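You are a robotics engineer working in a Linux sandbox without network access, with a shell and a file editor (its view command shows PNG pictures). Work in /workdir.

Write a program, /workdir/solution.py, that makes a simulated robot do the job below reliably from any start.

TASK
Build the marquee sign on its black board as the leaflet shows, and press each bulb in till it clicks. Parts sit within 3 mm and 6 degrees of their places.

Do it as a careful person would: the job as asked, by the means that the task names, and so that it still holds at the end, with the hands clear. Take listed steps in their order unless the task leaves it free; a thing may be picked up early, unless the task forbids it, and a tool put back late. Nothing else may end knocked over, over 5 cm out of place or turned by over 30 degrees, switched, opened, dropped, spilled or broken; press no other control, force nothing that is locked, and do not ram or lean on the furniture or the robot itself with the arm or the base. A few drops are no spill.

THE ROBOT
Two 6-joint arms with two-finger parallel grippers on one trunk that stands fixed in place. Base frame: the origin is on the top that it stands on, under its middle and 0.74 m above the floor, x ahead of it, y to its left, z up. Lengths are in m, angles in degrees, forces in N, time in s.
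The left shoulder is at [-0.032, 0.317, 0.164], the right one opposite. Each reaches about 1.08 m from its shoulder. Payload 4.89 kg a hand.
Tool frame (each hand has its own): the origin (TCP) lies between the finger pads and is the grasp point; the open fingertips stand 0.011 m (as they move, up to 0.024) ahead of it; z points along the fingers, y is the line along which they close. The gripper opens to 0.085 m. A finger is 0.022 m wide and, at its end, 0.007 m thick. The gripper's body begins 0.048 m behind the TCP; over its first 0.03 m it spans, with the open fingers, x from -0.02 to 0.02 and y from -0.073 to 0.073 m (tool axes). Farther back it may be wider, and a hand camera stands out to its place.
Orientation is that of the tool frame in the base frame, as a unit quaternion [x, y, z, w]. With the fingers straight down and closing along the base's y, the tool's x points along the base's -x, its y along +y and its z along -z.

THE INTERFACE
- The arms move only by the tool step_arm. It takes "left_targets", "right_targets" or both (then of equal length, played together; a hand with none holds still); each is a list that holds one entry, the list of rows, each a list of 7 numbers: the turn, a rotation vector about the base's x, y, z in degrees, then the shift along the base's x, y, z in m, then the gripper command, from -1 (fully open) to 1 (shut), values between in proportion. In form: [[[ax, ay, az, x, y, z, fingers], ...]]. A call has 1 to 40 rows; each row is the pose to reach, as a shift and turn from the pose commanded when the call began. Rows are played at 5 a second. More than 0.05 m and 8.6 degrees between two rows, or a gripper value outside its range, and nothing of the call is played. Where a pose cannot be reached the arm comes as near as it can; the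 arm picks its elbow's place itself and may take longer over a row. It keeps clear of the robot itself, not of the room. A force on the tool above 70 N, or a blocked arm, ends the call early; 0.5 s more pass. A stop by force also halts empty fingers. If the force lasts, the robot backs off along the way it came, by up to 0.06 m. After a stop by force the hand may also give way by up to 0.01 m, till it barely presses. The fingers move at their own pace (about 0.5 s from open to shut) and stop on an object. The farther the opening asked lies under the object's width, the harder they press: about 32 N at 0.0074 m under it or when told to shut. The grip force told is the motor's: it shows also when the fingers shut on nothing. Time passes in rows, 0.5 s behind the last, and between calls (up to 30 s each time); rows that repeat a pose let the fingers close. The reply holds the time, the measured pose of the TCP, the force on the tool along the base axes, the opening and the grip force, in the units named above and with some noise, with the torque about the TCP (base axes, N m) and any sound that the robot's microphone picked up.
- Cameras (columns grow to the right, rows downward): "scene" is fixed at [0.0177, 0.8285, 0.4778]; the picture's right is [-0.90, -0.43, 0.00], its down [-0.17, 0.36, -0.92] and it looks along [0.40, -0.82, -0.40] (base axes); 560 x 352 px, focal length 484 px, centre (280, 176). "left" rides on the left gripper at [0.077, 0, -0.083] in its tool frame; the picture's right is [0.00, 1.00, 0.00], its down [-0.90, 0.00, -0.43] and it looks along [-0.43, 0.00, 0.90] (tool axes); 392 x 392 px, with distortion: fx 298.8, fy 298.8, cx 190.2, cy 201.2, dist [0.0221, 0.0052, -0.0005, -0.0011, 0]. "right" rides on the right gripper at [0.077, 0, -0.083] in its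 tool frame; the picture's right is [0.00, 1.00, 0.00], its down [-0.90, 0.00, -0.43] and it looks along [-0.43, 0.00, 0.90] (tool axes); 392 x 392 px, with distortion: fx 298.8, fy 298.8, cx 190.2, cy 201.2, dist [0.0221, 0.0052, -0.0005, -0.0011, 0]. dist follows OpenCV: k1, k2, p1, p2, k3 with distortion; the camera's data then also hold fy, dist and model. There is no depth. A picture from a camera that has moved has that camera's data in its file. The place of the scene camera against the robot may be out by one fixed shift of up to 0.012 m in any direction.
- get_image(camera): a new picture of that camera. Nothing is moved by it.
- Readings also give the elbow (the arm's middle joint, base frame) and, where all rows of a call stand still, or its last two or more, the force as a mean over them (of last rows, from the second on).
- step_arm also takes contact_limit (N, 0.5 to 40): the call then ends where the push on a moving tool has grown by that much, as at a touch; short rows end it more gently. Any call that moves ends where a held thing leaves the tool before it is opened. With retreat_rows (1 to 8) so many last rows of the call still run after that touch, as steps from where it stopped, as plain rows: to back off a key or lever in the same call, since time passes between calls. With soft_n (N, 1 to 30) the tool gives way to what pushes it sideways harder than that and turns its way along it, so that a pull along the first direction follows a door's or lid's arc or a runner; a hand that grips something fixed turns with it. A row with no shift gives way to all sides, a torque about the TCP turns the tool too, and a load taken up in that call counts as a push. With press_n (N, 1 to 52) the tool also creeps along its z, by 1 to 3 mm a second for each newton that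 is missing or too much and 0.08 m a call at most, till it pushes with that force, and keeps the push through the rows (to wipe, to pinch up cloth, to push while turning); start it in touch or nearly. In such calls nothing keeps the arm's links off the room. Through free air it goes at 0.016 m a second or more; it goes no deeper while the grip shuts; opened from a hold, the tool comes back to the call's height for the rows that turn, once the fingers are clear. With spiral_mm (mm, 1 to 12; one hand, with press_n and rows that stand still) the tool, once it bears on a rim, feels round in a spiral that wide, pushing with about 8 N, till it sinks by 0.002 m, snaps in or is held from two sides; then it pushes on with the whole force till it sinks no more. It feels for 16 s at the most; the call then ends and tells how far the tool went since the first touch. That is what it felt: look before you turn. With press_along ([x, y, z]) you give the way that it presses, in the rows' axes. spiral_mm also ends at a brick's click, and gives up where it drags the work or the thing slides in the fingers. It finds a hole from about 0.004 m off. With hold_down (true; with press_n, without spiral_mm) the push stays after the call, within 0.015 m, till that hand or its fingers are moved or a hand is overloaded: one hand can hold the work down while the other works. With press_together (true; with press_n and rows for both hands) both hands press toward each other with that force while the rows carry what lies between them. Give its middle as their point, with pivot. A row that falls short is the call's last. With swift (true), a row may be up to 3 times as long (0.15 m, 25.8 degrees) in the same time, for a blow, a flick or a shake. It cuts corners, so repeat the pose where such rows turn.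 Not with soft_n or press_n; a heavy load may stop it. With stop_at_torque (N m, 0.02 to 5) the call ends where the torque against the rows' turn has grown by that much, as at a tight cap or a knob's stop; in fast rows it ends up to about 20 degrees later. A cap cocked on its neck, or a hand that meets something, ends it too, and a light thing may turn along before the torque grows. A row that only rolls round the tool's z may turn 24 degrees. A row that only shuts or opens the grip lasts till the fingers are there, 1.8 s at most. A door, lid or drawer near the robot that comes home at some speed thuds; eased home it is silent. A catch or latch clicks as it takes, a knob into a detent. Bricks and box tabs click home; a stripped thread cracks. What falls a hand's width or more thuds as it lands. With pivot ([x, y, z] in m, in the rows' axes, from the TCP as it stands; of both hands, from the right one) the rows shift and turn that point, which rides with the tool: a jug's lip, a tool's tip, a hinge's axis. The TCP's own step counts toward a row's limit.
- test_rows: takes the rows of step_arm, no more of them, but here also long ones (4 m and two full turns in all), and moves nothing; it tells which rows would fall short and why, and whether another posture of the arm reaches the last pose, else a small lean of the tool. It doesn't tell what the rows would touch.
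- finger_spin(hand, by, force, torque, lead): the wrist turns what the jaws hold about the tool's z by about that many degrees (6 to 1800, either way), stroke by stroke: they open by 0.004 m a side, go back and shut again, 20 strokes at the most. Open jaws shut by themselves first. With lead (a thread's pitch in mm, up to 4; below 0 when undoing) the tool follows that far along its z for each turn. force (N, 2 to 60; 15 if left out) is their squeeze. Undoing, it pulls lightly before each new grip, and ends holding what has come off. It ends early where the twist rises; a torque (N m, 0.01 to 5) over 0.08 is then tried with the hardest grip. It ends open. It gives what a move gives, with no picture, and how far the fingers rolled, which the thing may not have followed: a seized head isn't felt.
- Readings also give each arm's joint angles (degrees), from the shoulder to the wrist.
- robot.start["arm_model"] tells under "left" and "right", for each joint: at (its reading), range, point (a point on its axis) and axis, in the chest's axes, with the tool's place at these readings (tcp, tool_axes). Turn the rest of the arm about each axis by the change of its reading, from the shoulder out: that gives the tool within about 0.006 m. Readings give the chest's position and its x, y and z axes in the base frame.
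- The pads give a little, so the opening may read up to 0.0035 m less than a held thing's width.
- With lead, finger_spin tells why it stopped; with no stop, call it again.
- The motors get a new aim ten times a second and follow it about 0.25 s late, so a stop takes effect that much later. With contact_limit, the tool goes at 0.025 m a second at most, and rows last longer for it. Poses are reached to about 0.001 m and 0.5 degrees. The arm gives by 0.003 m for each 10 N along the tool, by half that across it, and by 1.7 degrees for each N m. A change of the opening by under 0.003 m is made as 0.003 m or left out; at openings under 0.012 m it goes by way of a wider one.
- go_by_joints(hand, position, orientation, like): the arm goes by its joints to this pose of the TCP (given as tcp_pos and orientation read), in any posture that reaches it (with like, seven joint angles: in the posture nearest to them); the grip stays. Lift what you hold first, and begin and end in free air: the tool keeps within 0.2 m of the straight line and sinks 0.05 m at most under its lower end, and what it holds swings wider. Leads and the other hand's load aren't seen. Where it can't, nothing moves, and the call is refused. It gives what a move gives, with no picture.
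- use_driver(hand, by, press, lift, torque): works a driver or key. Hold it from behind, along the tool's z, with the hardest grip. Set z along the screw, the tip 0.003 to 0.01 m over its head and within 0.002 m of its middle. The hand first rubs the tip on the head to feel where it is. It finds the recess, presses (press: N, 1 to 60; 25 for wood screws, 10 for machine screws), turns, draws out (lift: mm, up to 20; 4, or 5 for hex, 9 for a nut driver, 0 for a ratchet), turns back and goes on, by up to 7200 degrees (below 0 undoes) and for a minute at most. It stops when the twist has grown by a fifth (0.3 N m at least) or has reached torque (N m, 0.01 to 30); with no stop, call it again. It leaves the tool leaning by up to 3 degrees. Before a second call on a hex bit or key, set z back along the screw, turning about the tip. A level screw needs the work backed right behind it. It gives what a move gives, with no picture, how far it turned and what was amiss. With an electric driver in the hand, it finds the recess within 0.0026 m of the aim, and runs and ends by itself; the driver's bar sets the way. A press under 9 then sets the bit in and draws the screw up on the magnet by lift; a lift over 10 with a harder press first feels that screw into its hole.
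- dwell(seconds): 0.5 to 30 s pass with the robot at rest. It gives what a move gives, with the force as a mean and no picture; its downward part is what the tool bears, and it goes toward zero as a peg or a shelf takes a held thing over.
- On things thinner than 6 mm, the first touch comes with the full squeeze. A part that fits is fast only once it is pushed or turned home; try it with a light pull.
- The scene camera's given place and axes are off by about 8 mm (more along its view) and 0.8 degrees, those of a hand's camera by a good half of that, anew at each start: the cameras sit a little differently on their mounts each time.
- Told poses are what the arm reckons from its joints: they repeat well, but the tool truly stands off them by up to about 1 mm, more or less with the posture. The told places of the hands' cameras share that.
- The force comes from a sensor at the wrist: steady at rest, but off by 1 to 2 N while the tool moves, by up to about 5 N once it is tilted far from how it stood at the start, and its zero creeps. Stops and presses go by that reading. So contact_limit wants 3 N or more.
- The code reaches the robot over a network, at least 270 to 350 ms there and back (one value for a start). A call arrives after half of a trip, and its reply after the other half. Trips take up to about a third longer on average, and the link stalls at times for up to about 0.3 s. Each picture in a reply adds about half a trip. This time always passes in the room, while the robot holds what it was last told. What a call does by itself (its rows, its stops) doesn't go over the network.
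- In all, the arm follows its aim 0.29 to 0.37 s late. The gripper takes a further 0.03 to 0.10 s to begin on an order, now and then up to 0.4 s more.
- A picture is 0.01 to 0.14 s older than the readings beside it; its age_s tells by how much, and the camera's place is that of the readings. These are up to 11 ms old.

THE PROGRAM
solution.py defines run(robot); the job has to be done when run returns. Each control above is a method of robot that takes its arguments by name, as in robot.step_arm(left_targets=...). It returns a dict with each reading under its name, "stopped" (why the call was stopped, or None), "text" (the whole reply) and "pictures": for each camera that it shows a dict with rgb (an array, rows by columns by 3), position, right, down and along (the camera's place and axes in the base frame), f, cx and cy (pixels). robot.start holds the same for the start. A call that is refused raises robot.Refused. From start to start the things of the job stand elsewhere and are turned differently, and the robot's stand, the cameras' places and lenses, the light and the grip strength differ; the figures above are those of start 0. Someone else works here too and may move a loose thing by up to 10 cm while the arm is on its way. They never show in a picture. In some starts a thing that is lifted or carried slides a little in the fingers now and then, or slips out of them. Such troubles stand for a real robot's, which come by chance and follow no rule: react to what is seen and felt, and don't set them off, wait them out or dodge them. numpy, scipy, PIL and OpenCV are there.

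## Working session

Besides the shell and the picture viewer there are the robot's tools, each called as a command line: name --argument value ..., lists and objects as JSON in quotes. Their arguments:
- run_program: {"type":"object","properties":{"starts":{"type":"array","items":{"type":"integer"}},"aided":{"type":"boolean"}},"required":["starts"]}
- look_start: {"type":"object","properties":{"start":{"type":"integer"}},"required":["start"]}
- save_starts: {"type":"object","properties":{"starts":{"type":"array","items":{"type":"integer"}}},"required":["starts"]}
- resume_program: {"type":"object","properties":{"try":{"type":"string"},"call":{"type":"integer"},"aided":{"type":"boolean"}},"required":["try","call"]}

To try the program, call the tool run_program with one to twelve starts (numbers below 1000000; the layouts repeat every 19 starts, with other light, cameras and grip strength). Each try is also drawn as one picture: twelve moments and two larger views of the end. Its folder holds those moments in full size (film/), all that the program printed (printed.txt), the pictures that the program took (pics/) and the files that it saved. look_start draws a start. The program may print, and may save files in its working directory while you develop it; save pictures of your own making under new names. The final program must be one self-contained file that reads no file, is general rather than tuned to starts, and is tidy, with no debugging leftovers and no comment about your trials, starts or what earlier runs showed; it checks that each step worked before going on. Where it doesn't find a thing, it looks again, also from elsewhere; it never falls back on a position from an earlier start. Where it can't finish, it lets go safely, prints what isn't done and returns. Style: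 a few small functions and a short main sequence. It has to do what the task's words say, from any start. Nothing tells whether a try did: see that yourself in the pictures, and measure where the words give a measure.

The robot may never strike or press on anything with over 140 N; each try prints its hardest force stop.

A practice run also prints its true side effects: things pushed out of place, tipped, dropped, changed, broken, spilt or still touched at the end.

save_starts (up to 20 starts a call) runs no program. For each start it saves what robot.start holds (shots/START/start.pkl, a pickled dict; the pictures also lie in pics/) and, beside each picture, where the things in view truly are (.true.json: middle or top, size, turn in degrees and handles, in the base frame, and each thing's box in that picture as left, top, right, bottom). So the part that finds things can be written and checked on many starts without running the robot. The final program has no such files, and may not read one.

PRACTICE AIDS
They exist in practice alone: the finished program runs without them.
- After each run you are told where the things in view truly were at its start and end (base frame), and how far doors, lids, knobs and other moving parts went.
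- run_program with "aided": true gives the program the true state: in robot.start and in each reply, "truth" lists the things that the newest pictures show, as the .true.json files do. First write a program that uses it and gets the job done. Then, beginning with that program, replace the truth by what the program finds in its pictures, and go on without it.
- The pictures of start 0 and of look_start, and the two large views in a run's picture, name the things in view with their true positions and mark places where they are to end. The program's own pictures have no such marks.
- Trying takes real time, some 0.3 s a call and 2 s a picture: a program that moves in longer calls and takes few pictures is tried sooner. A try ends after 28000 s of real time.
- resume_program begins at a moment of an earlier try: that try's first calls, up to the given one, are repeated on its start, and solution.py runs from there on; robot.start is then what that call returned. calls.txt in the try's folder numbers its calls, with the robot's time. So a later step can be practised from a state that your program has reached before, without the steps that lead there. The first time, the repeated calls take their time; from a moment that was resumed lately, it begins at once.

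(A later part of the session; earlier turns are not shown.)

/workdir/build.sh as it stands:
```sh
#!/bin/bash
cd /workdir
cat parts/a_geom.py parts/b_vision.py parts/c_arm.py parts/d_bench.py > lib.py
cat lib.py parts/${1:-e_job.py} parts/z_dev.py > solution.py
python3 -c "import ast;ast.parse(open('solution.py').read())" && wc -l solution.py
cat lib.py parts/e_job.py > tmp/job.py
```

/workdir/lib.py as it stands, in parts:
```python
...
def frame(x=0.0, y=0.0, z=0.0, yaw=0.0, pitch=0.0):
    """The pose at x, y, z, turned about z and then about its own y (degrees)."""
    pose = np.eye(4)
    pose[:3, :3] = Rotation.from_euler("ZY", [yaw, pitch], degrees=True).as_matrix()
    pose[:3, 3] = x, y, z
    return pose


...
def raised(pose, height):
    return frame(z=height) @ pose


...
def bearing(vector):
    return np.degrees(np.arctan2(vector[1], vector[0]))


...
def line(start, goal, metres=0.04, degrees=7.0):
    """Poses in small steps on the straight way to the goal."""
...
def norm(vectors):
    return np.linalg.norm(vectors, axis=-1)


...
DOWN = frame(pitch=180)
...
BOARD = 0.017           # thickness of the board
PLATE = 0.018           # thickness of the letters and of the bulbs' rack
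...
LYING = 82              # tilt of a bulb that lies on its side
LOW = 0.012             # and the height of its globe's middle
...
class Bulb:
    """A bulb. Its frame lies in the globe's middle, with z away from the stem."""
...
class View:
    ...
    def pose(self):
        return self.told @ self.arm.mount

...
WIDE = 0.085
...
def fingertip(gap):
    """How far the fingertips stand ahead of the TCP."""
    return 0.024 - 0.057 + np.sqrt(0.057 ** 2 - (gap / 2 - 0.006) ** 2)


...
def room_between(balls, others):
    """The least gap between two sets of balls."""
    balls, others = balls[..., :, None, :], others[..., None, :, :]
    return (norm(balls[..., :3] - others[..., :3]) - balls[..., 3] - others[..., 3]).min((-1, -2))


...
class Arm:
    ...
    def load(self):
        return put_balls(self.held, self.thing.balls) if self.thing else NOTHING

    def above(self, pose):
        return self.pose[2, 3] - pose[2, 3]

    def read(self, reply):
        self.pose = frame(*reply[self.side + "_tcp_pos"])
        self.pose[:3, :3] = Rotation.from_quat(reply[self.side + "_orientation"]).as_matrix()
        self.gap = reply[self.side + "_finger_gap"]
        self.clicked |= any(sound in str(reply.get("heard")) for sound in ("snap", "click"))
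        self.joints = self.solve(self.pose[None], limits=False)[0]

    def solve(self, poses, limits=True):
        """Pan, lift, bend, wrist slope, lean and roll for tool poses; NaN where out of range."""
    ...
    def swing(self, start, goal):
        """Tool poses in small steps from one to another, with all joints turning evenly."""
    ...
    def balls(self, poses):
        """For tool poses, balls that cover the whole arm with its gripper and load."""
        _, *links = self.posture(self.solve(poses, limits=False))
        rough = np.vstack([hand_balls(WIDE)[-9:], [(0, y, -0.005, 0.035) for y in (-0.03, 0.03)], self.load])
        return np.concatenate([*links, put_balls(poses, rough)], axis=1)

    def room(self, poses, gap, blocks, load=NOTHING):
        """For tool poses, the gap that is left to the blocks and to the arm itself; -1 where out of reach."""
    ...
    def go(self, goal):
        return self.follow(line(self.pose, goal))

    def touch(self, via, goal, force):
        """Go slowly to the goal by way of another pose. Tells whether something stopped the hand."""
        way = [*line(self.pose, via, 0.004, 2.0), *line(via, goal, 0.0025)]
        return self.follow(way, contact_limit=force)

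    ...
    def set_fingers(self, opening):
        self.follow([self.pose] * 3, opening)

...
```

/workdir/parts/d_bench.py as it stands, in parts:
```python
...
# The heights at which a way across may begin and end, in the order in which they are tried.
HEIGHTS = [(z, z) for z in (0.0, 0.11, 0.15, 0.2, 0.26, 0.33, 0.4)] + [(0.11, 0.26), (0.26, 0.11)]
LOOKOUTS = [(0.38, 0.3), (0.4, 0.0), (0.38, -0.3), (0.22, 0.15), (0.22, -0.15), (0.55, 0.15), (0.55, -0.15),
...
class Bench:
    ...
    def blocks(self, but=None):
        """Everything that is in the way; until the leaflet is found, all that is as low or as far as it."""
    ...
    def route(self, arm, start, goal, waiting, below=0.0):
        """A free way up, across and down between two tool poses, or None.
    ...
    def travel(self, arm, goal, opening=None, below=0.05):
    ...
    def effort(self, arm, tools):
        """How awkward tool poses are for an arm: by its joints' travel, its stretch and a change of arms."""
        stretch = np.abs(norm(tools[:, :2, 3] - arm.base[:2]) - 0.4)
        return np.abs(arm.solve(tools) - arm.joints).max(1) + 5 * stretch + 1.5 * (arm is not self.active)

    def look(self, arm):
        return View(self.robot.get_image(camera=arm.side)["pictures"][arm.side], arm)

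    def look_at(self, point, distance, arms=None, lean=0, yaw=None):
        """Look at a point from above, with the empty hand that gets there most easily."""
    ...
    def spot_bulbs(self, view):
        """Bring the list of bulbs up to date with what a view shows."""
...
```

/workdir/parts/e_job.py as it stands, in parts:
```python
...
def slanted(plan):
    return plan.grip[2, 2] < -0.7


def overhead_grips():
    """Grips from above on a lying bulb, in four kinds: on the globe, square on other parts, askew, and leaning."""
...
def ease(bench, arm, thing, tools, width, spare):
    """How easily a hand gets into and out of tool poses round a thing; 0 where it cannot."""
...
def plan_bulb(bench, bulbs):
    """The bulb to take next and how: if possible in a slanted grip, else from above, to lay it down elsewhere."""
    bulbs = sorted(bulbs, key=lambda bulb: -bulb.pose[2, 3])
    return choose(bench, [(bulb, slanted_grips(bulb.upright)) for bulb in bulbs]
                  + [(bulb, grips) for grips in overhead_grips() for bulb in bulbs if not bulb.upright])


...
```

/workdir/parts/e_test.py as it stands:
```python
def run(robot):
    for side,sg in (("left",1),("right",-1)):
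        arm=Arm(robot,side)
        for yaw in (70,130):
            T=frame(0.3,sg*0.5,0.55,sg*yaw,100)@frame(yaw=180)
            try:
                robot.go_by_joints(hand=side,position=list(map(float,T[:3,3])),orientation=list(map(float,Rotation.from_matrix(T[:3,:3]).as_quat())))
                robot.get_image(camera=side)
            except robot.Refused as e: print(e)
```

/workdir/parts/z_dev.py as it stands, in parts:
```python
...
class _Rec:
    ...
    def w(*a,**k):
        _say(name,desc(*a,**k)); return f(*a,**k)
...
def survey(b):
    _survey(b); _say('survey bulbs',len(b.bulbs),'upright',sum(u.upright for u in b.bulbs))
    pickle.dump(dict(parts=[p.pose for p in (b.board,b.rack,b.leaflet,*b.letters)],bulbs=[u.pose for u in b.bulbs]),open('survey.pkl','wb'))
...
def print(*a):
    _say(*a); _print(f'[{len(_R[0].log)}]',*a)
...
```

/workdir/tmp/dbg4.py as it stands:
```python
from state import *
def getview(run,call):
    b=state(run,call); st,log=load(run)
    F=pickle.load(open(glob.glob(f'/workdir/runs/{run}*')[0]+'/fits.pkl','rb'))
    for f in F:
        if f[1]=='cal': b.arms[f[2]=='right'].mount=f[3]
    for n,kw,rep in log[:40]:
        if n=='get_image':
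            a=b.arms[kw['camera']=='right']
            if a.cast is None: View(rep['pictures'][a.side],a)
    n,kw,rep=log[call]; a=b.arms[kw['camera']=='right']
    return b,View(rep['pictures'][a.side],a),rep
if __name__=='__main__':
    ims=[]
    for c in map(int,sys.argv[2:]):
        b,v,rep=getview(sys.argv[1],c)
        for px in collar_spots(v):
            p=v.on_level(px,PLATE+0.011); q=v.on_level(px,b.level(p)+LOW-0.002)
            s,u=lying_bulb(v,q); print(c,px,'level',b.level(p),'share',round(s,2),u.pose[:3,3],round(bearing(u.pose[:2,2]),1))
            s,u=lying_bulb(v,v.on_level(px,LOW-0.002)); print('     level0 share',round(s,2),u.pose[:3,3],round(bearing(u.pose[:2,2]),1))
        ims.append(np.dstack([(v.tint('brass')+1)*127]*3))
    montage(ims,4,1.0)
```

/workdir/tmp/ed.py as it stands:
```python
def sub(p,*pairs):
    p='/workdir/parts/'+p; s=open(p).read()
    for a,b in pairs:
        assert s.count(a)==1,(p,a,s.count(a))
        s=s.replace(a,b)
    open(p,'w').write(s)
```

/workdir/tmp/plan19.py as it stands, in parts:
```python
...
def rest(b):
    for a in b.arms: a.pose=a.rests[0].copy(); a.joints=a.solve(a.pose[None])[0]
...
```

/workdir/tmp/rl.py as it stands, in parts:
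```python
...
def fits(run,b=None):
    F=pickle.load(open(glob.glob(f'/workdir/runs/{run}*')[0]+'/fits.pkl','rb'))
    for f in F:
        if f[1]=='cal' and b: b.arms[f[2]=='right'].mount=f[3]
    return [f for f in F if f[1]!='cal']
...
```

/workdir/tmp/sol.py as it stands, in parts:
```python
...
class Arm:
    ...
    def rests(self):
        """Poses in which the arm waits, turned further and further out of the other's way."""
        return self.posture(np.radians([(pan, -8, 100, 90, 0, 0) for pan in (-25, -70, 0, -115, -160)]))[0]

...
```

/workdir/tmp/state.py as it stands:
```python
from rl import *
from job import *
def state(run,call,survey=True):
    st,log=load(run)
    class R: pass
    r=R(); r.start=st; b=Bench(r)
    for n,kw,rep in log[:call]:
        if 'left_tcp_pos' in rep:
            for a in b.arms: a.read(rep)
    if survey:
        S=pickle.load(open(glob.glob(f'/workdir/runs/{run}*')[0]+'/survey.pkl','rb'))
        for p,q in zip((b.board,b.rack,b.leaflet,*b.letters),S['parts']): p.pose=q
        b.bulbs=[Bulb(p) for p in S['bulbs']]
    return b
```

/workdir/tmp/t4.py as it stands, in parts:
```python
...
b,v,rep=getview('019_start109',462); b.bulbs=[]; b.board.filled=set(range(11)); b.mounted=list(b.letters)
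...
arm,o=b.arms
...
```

```bash
cd /workdir/tmp && cat >> t4.py <<'EOF'
print('=====')
for poses,width in overhead_grips()[1]:
    e=ease(b,arm,u,u.pose@poses,width,0.012)
    for p in poses[e>0]:
        goal=u.pose@p@frame(z=-0.045); rest=o.rests[-1]; others=o.balls(rest[None])[0]
        print(goal[:3,3],np.degrees(arm.solve(goal[None]))[0].round(),room_between(arm.balls(np.array([goal,raised(goal,-0.05),raised(goal,-0.05)@frame(z=-0.04)])),others),[b.route(*leg) is not None for leg in ((arm,arm.pose,goal,rest,0.05),(o,o.pose,rest,arm.pose))])
for first,last in HEIGHTS:
    across = arm.swing(raised(arm.pose, max(first - arm.pose[2, 3], 0)), raised(goal, max(last - goal[2, 3], 0)))
    way = np.concatenate([line(arm.pose, across[0]), across[1:], line(across[-1], goal)])
    print(first,last,arm.room(across,WIDE,b.blocks()).min().round(3),room_between(arm.balls(way),others).min().round(3))
for first,last in HEIGHTS:
    across = o.swing(raised(o.pose, max(first - o.pose[2, 3], 0)), raised(rest, max(last - rest[2, 3], 0)))
    print(first,last,(o.room(across,WIDE,b.blocks())*1e3).round()[:14])
EOF
python3 t4.py | sed -n '/=====/,$p'
```

```text
=====
[ 0.2591 -0.4476  0.0709] [ 68.  66.  27.  90.   0. -44.] [0.0588 0.0623 0.0609] [False, True]
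[ 0.2591 -0.4476  0.0709] [ 68.  66.  27.  90.   0. 136.] [0.046  0.0526 0.0459] [False, True]
[ 0.2611 -0.4422  0.0709] [ 68.  65.  30.  90.   0. -32.] [0.0569 0.0616 0.0589] [False, True]
[ 0.2611 -0.4422  0.0709] [ 68.  65.  30.  90.   0. 148.] [0.0569 0.0616 0.0589] [False, True]
[ 0.2604 -0.4461  0.0709] [ 68.  66.  28.  90.   0. -32.] [0.0555 0.0613 0.0576] [False, True]
[ 0.2604 -0.4461  0.0709] [ 68.  66.  28.  90.   0. 148.] [0.0555 0.0613 0.0576] [False, True]
[ 0.2597 -0.4501  0.0709] [ 68.  67.  26.  90.   0. -32.] [0.0543 0.0611 0.0564] [False, True]
[ 0.2597 -0.4501  0.0709] [ 68.  67.  26.  90.   0. 148.] [0.0543 0.0611 0.0564] [False, True]
0.0 0.0 -0.027 0.054
0.11 0.11 -1.0 0.053
0.15 0.15 -1.0 0.053
0.2 0.2 -1.0 nan
0.26 0.26 -1.0 nan
0.33 0.33 -1.0 nan
0.4 0.4 -1.0 nan
0.11 0.26 -1.0 nan
0.26 0.11 -1.0 0.053
0.0 0.0 [34. 36. 38. 40. 42. 43. 45. 47. 49. 51. 53. 55. 58. 60.]
0.11 0.11 [34. 36. 38. 40. 42. 43. 45. 47. 49. 51. 53. 55. 58. 60.]
0.15 0.15 [34. 36. 38. 40. 42. 43. 45. 47. 49. 51. 53. 55. 58. 60.]
0.2 0.2 [34. 36. 38. 40. 42. 43. 45. 47. 49. 51. 53. 55. 58. 60.]
0.26 0.26 [34. 36. 38. 40. 42. 43. 45. 47. 49. 51. 53. 55. 58. 60.]
0.33 0.33 [34. 36. 38. 40. 42. 43. 45. 47. 49. 51. 53. 55. 58. 60.]
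0.4 0.4 [27. 29. 32. 34. 36. 38. 40. 42. 45. 47. 49. 52. 54. 57.]
0.11 0.26 [34. 36. 38. 40. 42. 43. 45. 47. 49. 51. 53. 55. 58. 60.]
0.26 0.11 [34. 36. 38. 40. 42. 43. 45. 47. 49. 51. 53. 55. 58. 60.]
```

```bash
cd /workdir/tmp && python3 - <<'EOF'
from ed import sub
sub('d_bench.py',('+ [(0.11, 0.26), (0.26, 0.11)]','+ [(0.11, 0.26), (0.26, 0.11), (0, 0.26), (0.26, 0)]'))
EOF
cd .. && ./build.sh && cd tmp && cat > bmap.py <<'EOF'
from state import *
from multiprocessing import Pool
b=state('019_start109',462); b.mounted=list(b.letters)
for l in b.letters: l.pose=b.board.pose@l.homes[0]
b.rack.pose=frame(0.5,-0.2,0.018)
b.arms[1].pose=b.arms[1].rests[0]; b.arms[1].joints=b.arms[1].solve(b.arms[1].pose[None])[0]
def row(x):
    s=f'{x:.2f} '
    for y in np.arange(-0.52,-0.29,0.04):
        for yaw in range(0,360,60):
            u=Bulb(frame(x,y,LOW,yaw,LYING)); b.bulbs=[u]
            p=plan_bulb(b,[u]); s+='#' if p is None else (p.arm.side[0].upper() if slanted(p) else p.arm.side[0])
        s+='|'
    return s
if __name__=='__main__':
    print('     '+' '.join(f'{y:6.2f}' for y in np.arange(-0.52,-0.29,0.04)))
    for s in Pool(2).map(row,np.arange(0.16,0.29,0.025)): print(s)
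EOF
time OMP_NUM_THREADS=1 python3 bmap.py; python3 - <<'EOF'
import glob,json,numpy as np
P=set()
for f in glob.glob('/workdir/shots/*/**/*.true.json',recursive=True):
    d=json.load(open(f)); d=d if isinstance(d,list) else d.get('things',d)
    for t in d:
        if 'bulb' in t['name'] and t['centre'][2]<0.015: P.add(tuple(np.round(t['centre'][:2],2)))
P=np.array(list(P)); d=np.linalg.norm(P-(0.06,-0.42),axis=1); print(len(P)); print(P[np.argsort(d)[:14]].tolist())
EOF
```

```text
1406 solution.py
      -0.52  -0.48  -0.44  -0.40  -0.36  -0.32
0.16 rrrrrR|Rrrrrr|R#rr#r|ll#ll#|lRrllr|LRllll|
0.18 RrrrrR|RrrrrR|Rrrrlr|RLrllr|RRllll|RRllll|
0.21 RrrrrR|RrrrrR|RLlrrr|RLllll|RRllll|RRllll|
0.23 RrrrrR|RrrrrR|RLrrrR|RLlrrl|RRllll|RRllll|
0.26 RrrrrR|RrrrrR|RLrrrR|RLrrrR|RLlllR|RRlllR|
0.28 RrrrRR|RrrrrR|RrrrrR|RLrrrR|RLlllR|RRlllR|
105
[[0.21, -0.35], [0.21, -0.29], [0.26, -0.44], [0.16, -0.24], [0.22, -0.28], [0.29, -0.42], [0.29, -0.46], [0.3, -0.42], [0.16, -0.2], [0.31, -0.45], [0.23, -0.23], [0.22, -0.22], [0.21, -0.21], [0.32, -0.43]]
real	5m12.934s
user	8m34.507s
sys	0m0.359s
```

```bash
cd /workdir && cat > tmp/mktest.py <<'EOF'
import sys; sys.path.insert(0,'/workdir/tmp')
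from state import *
run,body=sys.argv[1],sys.argv[2]
st,log=load(run); d=glob.glob(f'/workdir/runs/{run}*')[0]
F=pickle.load(open(d+'/fits.pkl','rb')); S=pickle.load(open(d+'/survey.pkl','rb'))
mounts={f[2]:f[3].tolist() for f in F if f[1]=='cal'}
model={s:{'point':[list(map(float,st['arm_model'][s]['point'][0]))]} for s in('left','right')}
pre=f'''

def restore(robot):
    robot.start=dict(robot.start); robot.start.update(robot.dwell(seconds=0.5)); robot.start["arm_model"]={model}; robot.start["chest position"]={list(map(float,st['chest position']))}
    b=Bench(robot)
    for a in b.arms: a.mount=np.array({mounts}[a.side]); a.opening=a.gap if a.gap>0.003 else 0.0
    for p,q in zip((b.board,b.rack,b.leaflet),{[p.tolist() for p in S['parts'][:3]]}): p.pose=np.array(q)
    for l in b.letters: l.pose=b.board.pose@l.homes[0]; b.mounted.append(l)
    return b
'''
job=open('/workdir/parts/e_job.py').read()
open('/workdir/parts/e_test.py','w').write(job+pre+open(body).read())
EOF
cat > tmp/body1.py <<'EOF'
def run(robot):
    b=restore(robot); b.board.filled={0,1,2,3}
    v=b.look_at(np.array([0.266,-0.031,0.03]),0.22); b.spot_bulbs(v); arm=v.arm
    print([(u.pose[:3,3],bearing(u.pose[:2,2])) for u in b.bulbs])
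    u=min(b.bulbs,key=lambda u:norm(u.pose[:2,3]-(0.266,-0.031)))
    for lift in (0.0005,0.0015,0.0025):
        yaw=bearing(u.pose[:2,2])
        tools=np.array([frame(*u.pose[:2,3],BOARD+PLATE+fingertip(0.022),yaw+k)@DOWN for k in (0,180)])
        goal=tools[np.nanargmin(b.effort(arm,tools))]
        b.travel(arm,raised(goal,0.045),0.034)
        print(arm.touch(raised(goal,0.012),raised(goal,-0.004),4),arm.above(goal))
        arm.go(raised(goal,lift)); arm.set_fingers(0.0); print('gap',arm.gap,arm.above(goal))
        arm.go(raised(goal,0.04)); print('lifted gap',arm.gap); b.look(arm)
        for _ in range(3): arm.read(robot.dwell(seconds=4)); print('later',arm.gap)
        b.look(arm)
        if arm.gap>0.01:
            arm.touch(raised(goal,0.012),raised(goal,0),4); arm.set_fingers(0.034)
        arm.go(raised(goal,0.045))
        v=b.look_at(u.pose[:3,3],0.22,[arm]); b.spot_bulbs(v); u=min(b.bulbs,key=lambda w:norm(u.pose[:2,3]-w.pose[:2,3])); print(u.pose[:3,3])
EOF
sed -i 's/^_DROPS=.*/_DROPS={}/' parts/z_dev.py; python3 tmp/mktest.py 019_start114 tmp/body1.py && ./build.sh e_test.py
```

```text
1434 solution.py
```

resume_program --try "019_start114" --call 248 --aided true

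```text
start 114: the program ran to its end; ended at 775 s after 42 calls; force stops 0; side effects: none; picture: runs/020_start114/film.png
truly, at the start (base frame, m): marquee board middle [0.279, -0.029, 0.019], turned -123.0 degrees; marquee letter middle [0.429, 0.253, 0.021], turned -92.0 degrees; marquee letter middle [0.2, 0.309, 0.019], turned -15.0 degrees; marquee letter middle [0.505, 0.388, 0.021], turned 72.0 degrees; globe bulb middle [0.245, -0.274, 0.027], turned -89.0 degrees; globe bulb middle [0.246, -0.332, 0.027], turned -89.0 degrees; globe bulb middle [0.303, -0.273, 0.027], turned -89.0 degrees; globe bulb middle [0.304, -0.331, 0.027], turned -89.0 degrees; globe bulb middle [0.361, -0.273, 0.027], turned -89.0 degrees; globe bulb middle [0.362, -0.331, 0.027], turned -89.0 degrees; globe bulb middle [0.362, -0.389, 0.027], turned -89.0 degrees; globe bulb middle [0.419, -0.272, 0.027], turned -89.0 degrees; globe bulb middle [0.487, -0.249, 0.011], turned -167.0 degrees; globe bulb middle [0.42, -0.388, 0.027], turned -89.0 degrees; marquee leaflet middle [0.618, -0.046, 0.133], turned -90.0 degrees
truly, at the end (base frame, m): marquee board middle [0.279, -0.029, 0.019], turned -123.0 degrees; marquee letter middle [0.339, 0.064, 0.026], turned -123.0 degrees; marquee letter middle [0.279, -0.029, 0.026], turned -123.0 degrees; marquee letter middle [0.22, -0.122, 0.026], turned -123.0 degrees; globe bulb middle [0.245, -0.274, 0.027], turned -89.0 degrees; globe bulb middle [0.396, 0.066, 0.046], turned -93.0 degrees; globe bulb middle [0.343, 0.021, 0.046], turned -107.0 degrees; globe bulb middle [0.154, 0.126, 0.011], turned -3.0 degrees; globe bulb middle [0.369, -0.085, 0.011], turned 139.0 degrees; globe bulb middle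 [0.317, 0.117, 0.046], turned -112.0 degrees; globe bulb middle [0.298, 0.05, 0.046], turned -112.0 degrees; globe bulb middle [0.362, -0.331, 0.027], turned -89.0 degrees; globe bulb middle [0.274, -0.022, 0.028], turned 88.0 degrees; globe bulb middle [0.419, -0.272, 0.027], turned -89.0 degrees; globe bulb middle [0.487, -0.249, 0.011], turned -167.0 degrees; globe bulb middle [0.42, -0.388, 0.027], turned -89.0 degrees
[3] [(array([ 0.367 , -0.0934,  0.0119]), np.float64(-108.23455792661962)), (array([ 0.2645, -0.0204,  0.0292]), np.float64(174.7652670517696))]
[5] True -0.0007802782663135638
[7] gap 0.0 0.006119721733686433
[8] lifted gap 0.0
[10] later 0.0
[11] later 0.0
[12] later 0.0
[16] [ 0.2647 -0.0215  0.0292]
[18] True -0.0007802782663135638
[20] gap 0.0 0.0062197217336864355
[21] lifted gap 0.0
[23] later 0.0
[24] later 0.0
[25] later 0.0
[29] [ 0.2648 -0.0212  0.0292]
[31] True -0.0006802782663135679
[33] gap 0.0 0.0062197217336864355
[34] lifted gap 0.0
[36] later 0.0
[37] later 0.0
[38] later 0.0
[42] [ 0.2657 -0.021   0.0291]
cpu 4 calls 42 pics 10
```

```bash
cd /workdir && cat build.sh && ./build.sh && wc -l solution.py parts/*.py && ls runs | tail -20
```

```text
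#!/bin/bash
cd /workdir
cat parts/a_geom.py parts/b_vision.py parts/c_arm.py parts/d_bench.py > lib.py
cat lib.py parts/${1:-e_job.py} parts/z_dev.py > solution.py
python3 -c "import ast;ast.parse(open('solution.py').read())" && wc -l solution.py
cat lib.py parts/e_job.py > tmp/job.py
1406 solution.py
  1406 solution.py
   303 parts/a_geom.py
   213 parts/b_vision.py
   185 parts/c_arm.py
   237 parts/d_bench.py
   387 parts/e_job.py
   415 parts/e_test.py
    81 parts/z_dev.py
  3227 total
016_start110
016_start111
016_start112
016_start113
017_start101
017_start114
017_start115
017_start116
017_start117
017_start118
018_start110
018_start112
018_start114
018_start115
019_start109
019_start112
019_start114
019_start115
019_start117
020_start114
```

```bash
cd /workdir && cat parts/e_job.py
```

```text
# ---------------------------------------------------------------- grips

Plan = namedtuple("Plan", "ease arm thing grip width spare")      # the grip is the tool's pose in the thing's frame


def pinches(frames, width, reach, aside=0.0):
    """Grips that point down the frames' z and close along their y, with the tips that far past their origins."""
    return np.array(frames) @ DOWN @ frame(aside, 0, reach - fingertip(width)), width


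def letter_grips(letter):
    """Grips on an O's side walls or on the B's middle bar, in two kinds: upright and leaning."""
    spots = [frame(x, yaw=90) for x in (-0.03375, 0.03375)] if letter.round else [frame()]
    return [[pinches([spot @ frame(0, 0, -0.005, yaw, lean) for spot in spots for yaw in (0, 180) for lean in leans],
                     0.029 if letter.round else 0.025, 0.006)] for leans in ((0,), (-28, -14, 14, 28))]


def slanted_grips(upright):
    """Grips on the globe from which the hand's camera sees the stem, so that the bulb can go into a post."""
    yaws = range(0, 360, 20) if upright else [0]
    return [pinches([frame(yaw=yaw, pitch=-35) for yaw in yaws], 2 * GLOBE, 0.0066, 0.0034)]


def slanted(plan):
    return plan.grip[2, 2] < -0.7


def overhead_grips():
    """Grips from above on a lying bulb, in four kinds: on the globe, square on other parts, askew, and leaning."""
    kinds = [{}, {}, {}, {}]
    for yaw, aside in itertools.product(range(0, 180, 12), np.arange(-0.036, 0.037, 0.004)):
        pads = frame(yaw=yaw) @ frame(aside)
        points = put(inverse(pads), Bulb.outline)[:, :2]
        inner, outer = (points[np.abs(points[:, 0]) < half] for half in (0.008, 0.012))
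        if len(inner) > 20 and np.ptp(outer[:, 1]) < np.ptp(inner[:, 1]) + 0.0005:
            near, far = (inner[np.abs(inner[:, 1] - end(inner[:, 1])) < 0.0003].mean(0) for end in (min, max))
            skew, width = np.abs(far - near)
            centred = frame(pitch=-LYING) @ pads @ frame(y=(near[1] + far[1]) / 2)
            frames = [(2 if skew > 0.1 * width else int(abs(width - 2 * GLOBE) > 0.001), centred)]
            if 0.02 < width < 0.033 and abs(near[0] + far[0]) < 0.006:
                frames += [(3, centred @ frame(pitch=lean) @ frame(z=0.004)) for lean in (-40, -25, 25, 40)]
            for kind, pose in frames if skew < 0.5 * width else ():
                kinds[kind].setdefault(round(width, 3), []).extend([pose, pose @ frame(yaw=180)])
    return [[pinches(frames, width, 0.008) for width, frames in kind.items()] for kind in kinds]


def ease(bench, arm, thing, tools, width, spare):
    """How easily a hand gets into and out of tool poses round a thing; 0 where it cannot."""
    blocks = bench.blocks(but=thing)
    rooms = np.array([arm.room(tools, width, blocks)] + [arm.room(tools @ frame(z=-back), width + spare, blocks)
                                                         for back in (0, 0.007, 0.014, 0.025, 0.045)])
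    failures = np.array([sum(close_to(tool, failed, 0.008, 20) for failed in bench.failed) for tool in tools])
    eases = (np.minimum(rooms, spare / 2).mean(0) - 1e-4 * bench.effort(arm, tools)) * 0.6 ** failures
    return np.where(rooms.min(0) > 0.0012, eases, 0)


def plan_grip(bench, thing, grips, homes=()):
    """The easiest way to take a thing that also lets it be put at one of its homes, or None."""
    plans = []
    for arm, (poses, width), spare in itertools.product(bench.arms, grips, (0.012, 0.006)):
        eases = ease(bench, arm, thing, thing.pose @ poses, width, spare)
        if len(homes):
            eases = np.minimum(eases, np.max([ease(bench, arm, thing, home @ poses, width, spare)
                                              for home in homes], axis=0))
        plans += [Plan(value, arm, thing, pose, width, spare) for value, pose in zip(eases, poses) if value > 0]
    misses = dict.fromkeys(bench.arms, 0)
    for plan in sorted(plans, key=lambda plan: -plan.ease):
        if misses[plan.arm] < 12 and bench.ways(plan.arm, thing.pose @ plan.grip @ frame(z=-0.045)):
            return plan
        misses[plan.arm] += 1
    return None


def choose(bench, choices, homes=()):
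    """Of things with a kind of grips each, the plan for the first that is easy enough, else for the easiest."""
    plans = []
    for plan in filter(None, (plan_grip(bench, thing, grips, homes) for thing, grips in choices)):
        if plan.ease > (0.0025 if slanted(plan) else 0.0035):
            return plan
        plans.append(plan)
    return max(plans, key=lambda plan: plan.ease, default=None)


def plan_bulb(bench, bulbs):
    """The bulb to take next and how: if possible in a slanted grip, else from above, to lay it down elsewhere."""
    bulbs = sorted(bulbs, key=lambda bulb: -bulb.pose[2, 3])
    return choose(bench, [(bulb, slanted_grips(bulb.upright)) for bulb in bulbs]
                  + [(bulb, grips) for grips in overhead_grips() for bulb in bulbs if not bulb.upright])


# ---------------------------------------------------------------- taking, bringing and letting go

def take(bench, plan, view):
    """Take a thing that a view has just shown, after a second look from close by."""
    _, arm, thing, grip, width, spare = plan
    bench.failed.append(thing.pose @ grip)
    views = [view] if view.arm is arm else list(bench.views_of([thing.pose[:2, 3]], 0.22, arms=[arm]))
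    bench.travel(arm, thing.pose @ grip @ frame(z=-0.045), width + spare)
    match = refit(thing, thing.pose, [*views, bench.look(arm)], thing.play, (6, 4, 3, 2))
    if match.share < 0.45:
        raise Retry(f"the {thing.name} is no longer where it was")
    thing.pose, goal = match.pose, match.pose @ grip
    if arm.room(goal[None], width + spare, bench.blocks(but=thing))[0] < 0.0003:
        raise Retry(f"there is no room for the fingers round the {thing.name}")
    arm.touch(goal @ frame(z=-0.032), goal, 5)
    if close_to(arm.pose, goal, 0.003, 3):
        arm.set_fingers(0.0)
    if arm.opening or not -0.0045 < arm.gap - width < 0.003:
        arm.set_fingers(width + spare)
        arm.go(goal @ frame(z=-0.045))
        raise Retry(f"the fingers did not get hold of the {thing.name}")
    arm.thing, arm.held = thing, inverse(arm.pose) @ thing.pose
    arm.go(raised(arm.pose, 0.03))
    arm.check_hold()
    bench.failed.pop()


def easiest(bench, arm, places, bonus=0.0):
    """Of several places for what a hand holds, the one where it is easiest to let go."""
    tools = places @ inverse(arm.held)
    eases = ease(bench, arm, arm.thing, tools, arm.gap, 0.01)
    for best in np.argsort(-(eases + bonus)):
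        if eases[best] > 0 and bench.ways(arm, raised(tools[best], 0.05)):
            return places[best]
    raise Retry(f"there is no room to put the {arm.thing.name}")


def look_past(bench, arm):
    """Look how a thing lies in the hand, and at the board behind it. Gives the board's pose in that picture."""
    arm.check_hold()
    view = bench.look(arm)
    held = refit(arm.thing, arm.pose @ arm.held, [view], arm.thing.slip, (16, 10, 6, 3, 2))
    hiding = [put_balls(held.pose, arm.thing.balls)] + [put_balls(bench.board.seat(post), Bulb.balls[:2])
                                                        for post in bench.board.filled]
    board = fit(bench.board, bench.board.pose, [view.without(np.vstack(hiding))],
                np.array([0.002, 0.002, 0.002, 0.005, 0.005, 0.01]), (6, 4, 3, 2))
    if held.share < 0.4:
        raise Retry(f"the {arm.thing.name} does not show in the hand as it should")
    if board.count > 40 and board.share < 0.3:
        raise Retry("the board is no longer where it was")
    if board.count > 100 and board.share > 0.6:
        bench.place(bench.board, board.pose)
    arm.held = inverse(arm.pose) @ held.pose
    return board.pose


def bring(bench, arm, homes, clear):
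    """Bring what a hand holds to that far above one of its homes. Gives the tool's pose with the thing at home."""
    for _ in range(3):
        held, home = arm.held, inverse(bench.board.pose) @ easiest(bench, arm, bench.board.pose @ homes)
        bench.travel(arm, raised(bench.board.pose @ home @ inverse(held), 0.05))
        goal = look_past(bench, arm) @ home @ inverse(arm.held)
        if close_to(held, arm.held, 0.006, 7):
            break
    for _ in range(3):
        if arm.touch(raised(goal, clear + 0.015), raised(goal, clear), 6):
            raise Retry("the hand met something over the board")
        goal = look_past(bench, arm) @ home @ inverse(arm.held)
        if close_to(arm.pose, raised(goal, clear), 0.004, 4):
            return goal
    raise Retry(f"the {arm.thing.name} does not stay put in the fingers")


def let_go(arm):
    arm.set_fingers(arm.gap + 0.01)
    arm.thing.pose, arm.thing = arm.pose @ arm.held, None
    arm.go(arm.pose @ frame(z=-0.035))


def free_places(bench, bulb):
    """Places to lay a bulb on and beside the rack, and how easily a slanted grip takes it from there."""
    spots = [(x, y, LOW) for x in (-0.058, 0, 0.058) for y in (-0.029, 0.029)] + [
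        (x, y, LOW - PLATE) for x in (-0.17, 0, 0.17) for y in (-0.14, 0, 0.14) if x or y]
    places = bench.rack.pose @ np.array([frame(*spot, yaw, LYING) for spot in spots for yaw in range(0, 360, 30)])
    places = places[room_over(put_balls(places, Bulb.balls), bench.blocks(but=bulb)) > -0.002]
    (grip, width), = slanted_grips(upright=False)
    eases = np.max([ease(bench, arm, bulb, places @ grip, width, 0.012) for arm in bench.arms], axis=0)
    return places, eases + 0.001 * (places[:, 2, 3] > PLATE)


def lay_down(bench, arm):
    """Lay a letter back where it was taken, or a bulb where there is room round it."""
    thing = arm.thing
    places, bonus = free_places(bench, thing) if isinstance(thing, Bulb) else (thing.pose[None], 0.0)
    goal = easiest(bench, arm, raised(places, 0.003), bonus) @ inverse(arm.held)
    bench.travel(arm, raised(goal, 0.05))
    arm.touch(raised(goal, 0.017), raised(goal, -0.006), 4)
    let_go(arm)
    if isinstance(thing, Bulb):
        bench.bulbs[bench.bulbs.index(thing)] = Bulb(thing.pose)


def empty_hands(bench):
    """Lay down what a hand still holds. What it has lost is taken to lie below it, or to stand in a post there."""
    for arm in bench.arms:
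        if arm.thing and arm.gap > 0.003:
            arm.go(raised(arm.pose, 0.03))
            lay_down(bench, arm)
        elif arm.thing:
            lost, arm.thing = arm.thing, None
            lost.pose = flattened(arm.pose @ arm.held, BOARD + POST)
            if lost in bench.bulbs:
                bench.bulbs.remove(lost)
                bench.board.filled |= set(np.flatnonzero(norm(put(bench.board.pose, POSTS) - lost.pose[:3, 3]) < 0.01))


def recover(bench):
    empty_hands(bench)
    for part in (bench.board, bench.rack):
        bench.spot_bulbs(bench.inspect(part, 0.33))


# ---------------------------------------------------------------- the job

def move_letter(bench, letter, view):
    """Take a letter, set it over its posts and let it go."""
    plan = choose(bench, [(letter, grips) for grips in letter_grips(letter)], bench.board.pose @ letter.homes)
    if plan is None:
        raise Retry(f"no hand can take the {letter.name}")
    take(bench, plan, view)
    arm = plan.arm
    goal = bring(bench, arm, letter.homes, POST + 0.007)
    arm.touch(raised(goal, POST + 0.004), raised(goal, -0.002), 8)
    if arm.above(goal) > 0.001:
        arm.press(12, soft_n=3)
    if arm.above(goal) > POST - 0.004:
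        arm.press(12, spiral_mm=4)
    arm.check_hold()
    if arm.above(goal) > 0.006:
        raise Retry(f"the {letter.name} did not go over its posts")
    let_go(arm)


def set_letter(bench, letter):
    """Move a letter until a close look shows it flat on the board at its place."""
    for _ in range(3):
        view = bench.inspect(letter, 0.22)
        if bench.board.covers(letter.pose[:3, 3]) and bench.track(bench.board, view):
            if any(close_to(letter.pose, bench.board.pose @ home, 0.004, 7) for home in letter.homes):
                letter.pose = flattened(letter.pose, BOARD + PLATE)
                return bench.mounted.append(letter)
        move_letter(bench, letter, view)
    raise Retry(f"the {letter.name} does not sit right")


def feel_globe(bench, bulb, frames):
    """Set the shut fingertips on top of a bulb. Gives the arm, its pose on the globe and whether it felt that."""
    plan = plan_grip(bench, bulb, [pinches(inverse(bulb.pose) @ frames, 0.0, -GLOBE - 0.01)])
    if plan is None:
        raise Retry("no hand can reach the bulb")
    arm, goal = plan.arm, raised(bulb.pose @ plan.grip, -0.01)
    bench.travel(arm, raised(goal, 0.045), 0.0)
    return arm, goal, arm.touch(raised(goal, 0.015), raised(goal, -0.004), 4)


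def roll_out(bench, bulb):
    """Roll a bulb away from what it lies against."""
    sides = [frame(*bulb.pose[:3, 3], bearing(bulb.pose[:2, 1]) + yaw) for yaw in (0, 180)]
    beside = bench.blocks(but=bulb)[1:]
    side = max(sides, key=lambda side: room_over(put_balls(side @ frame(0.012), Bulb.balls[:1]), beside))
    arm, goal, felt = feel_globe(bench, bulb, np.array([side @ frame(-0.006, yaw=yaw) for yaw in (0, 180)]))
    if felt:
        arm.follow(line(arm.pose, frame(*0.026 * side[:3, 0]) @ arm.pose, 0.003), press_n=4, press_along=[0, 0, -1])
    arm.go(raised(arm.pose, 0.045))
    bench.failed.clear()


def next_bulb(bench):
    """Choose a bulb, first any that has fallen on the board, and look at it. Gives a plan to take it and the view."""
    search = itertools.chain(*(bench.lookouts(0.3, bench.rack.pose[:3, 3], lean) for lean in (0, 35)))
    for _ in range(3 * len(LOOKOUTS)):
        if not bench.bulbs:
            view = next(search, None)
            if view is None:
                break
            if bench.track(bench.rack, view):
                bench.spot_bulbs(view)
            continue
        due = [bulb for bulb in bench.bulbs if bench.board.covers(bulb.pose[:3, 3])] or bench.bulbs
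        rough = plan_bulb(bench, due)
        spot = (rough.thing if rough else due[0]).pose[:3, 3]
        view = bench.look_at(spot, 0.22)
        if bench.track(bench.rack, view):
            bench.spot_bulbs(view)
            near = [bulb for bulb in bench.bulbs if norm(bulb.pose[:3, 3] - spot) < 0.025]
            plan = plan_bulb(bench, near)
            stuck = not (plan or rough) or sum(norm(tool[:3, 3] - spot) < 0.025 for tool in bench.failed) > 1
            if stuck and near and not near[0].upright:
                roll_out(bench, near[0])
            elif plan:
                return plan, view
    raise Retry("no bulb is to be found where a hand can take it")


def fetch_bulb(bench):
    """Take a bulb in a slanted grip, if need be after laying it down in the open. Gives the arm that holds it."""
    for _ in range(5):
        plan, view = next_bulb(bench)
        take(bench, plan, view)
        arm, bulb = plan.arm, plan.thing
        bulb.upright, arm.held = False, arm.held @ frame(yaw=bearing(plan.grip[:2, 2]))
        if slanted(plan):
            return arm
        bench.failed += [bulb.pose @ grips[0] for grips, _ in slanted_grips(upright=False)]
        lay_down(bench, arm)
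    raise Retry("no bulb lies so that it can be taken for the sign")


def enter_bore(bench, arm, post):
    """Set the stem into a post. If it bears on the rim, try along the line of sight, which a picture tells least."""
    homes = np.array([frame(*POSTS[post] + COLLAR * UP, yaw) for yaw in range(0, 360, 15)])
    clear = STEM - COLLAR + 0.004
    for miss in (0, 0.003, 0, -0.003, 0.0055, -0.0055):
        goal = bring(bench, arm, homes, clear + 0.003)
        aim = frame(*miss * unit((goal @ arm.held - goal @ CAMERA)[:3, 3] * (1, 1, 0))) @ goal
        bench.board.filled.add(post)
        arm.touch(raised(aim, clear), raised(aim, 0.004), 4)
        arm.press(12)
        arm.check_hold()
        if -0.003 < arm.above(goal) < 0.007:
            return goal
        arm.go(raised(aim, 0.03))
        bench.board.filled.remove(post)
    raise Retry("the stem did not find its post")


def press_home(arm, goal, tries):
    """Press till the bulb clicks. A tilted one will not, so each try is a force with a step ahead and one aside."""
    for force, ahead, aside in tries:
        if not arm.clicked:
            arm.press(force, frame(*ahead * np.cross(goal[:3, 1], UP) + aside * goal[:3, 1]) @ goal)


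def push_on_globe(bench, post):
    """Feel with the shut fingertips whether a bulb stands in a post, and if so, press it home."""
    bulb = Bulb(bench.board.seat(post))
    arm, goal, standing = feel_globe(bench, bulb, np.array([bulb.pose @ frame(yaw=yaw) for yaw in range(0, 360, 30)]))
    arm.clicked = False
    if arm.above(goal) > 0.0015:
        press_home(arm, goal, [(32, 0, 0), (32, 0.002, 0), (32, 0, 0.002), (32, -0.002, 0), (32, 0, -0.002)])
    proud = arm.above(goal) > 0.0015 and not arm.clicked
    arm.go(raised(goal, 0.045))
    if proud:
        raise Retry("the bulb does not go home")
    return standing


def set_bulb(bench, post):
    if post in bench.board.filled:
        if push_on_globe(bench, post):
            return
        bench.board.filled.remove(post)
    arm = fetch_bulb(bench)
    arm.clicked = False
    goal = enter_bore(bench, arm, post)
    press_home(arm, goal, [(19, 0, 0), (23, 0, 0), (21, 0.0016, 0), (21, -0.0016, 0)])
    bench.bulbs.remove(arm.thing)
    let_go(arm)
    if not arm.clicked:
        raise Retry("the bulb did not click")


def withdraw(bench):
    """Set down what is still held and take both hands up and away."""
    with contextlib.suppress(Retry):
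        empty_hands(bench)
    for arm in (bench.active, bench.other(bench.active)):
        if arm.thing:
            arm.touch(arm.pose, raised(arm.pose, -arm.pose[2, 3]), 4)
            let_go(arm)
        with contextlib.suppress(Retry):
            bench.travel(arm, arm.rests[0], WIDE)


def run(robot):
    bench = Bench(robot)
    try:
        survey(bench)
        for letter in bench.letters:
            attempt(bench, set_letter, letter, recover)
        for post in range(len(POSTS)):
            attempt(bench, set_bulb, post, recover)
        print("The sign is built.")
    except GiveUp as trouble:
        letters, bulbs = len(bench.letters) - len(bench.mounted), len(POSTS) - len(bench.board.filled)
        print(f"Not done, as {trouble}: {letters} letters and {bulbs} bulbs are left.")
    withdraw(bench)
```

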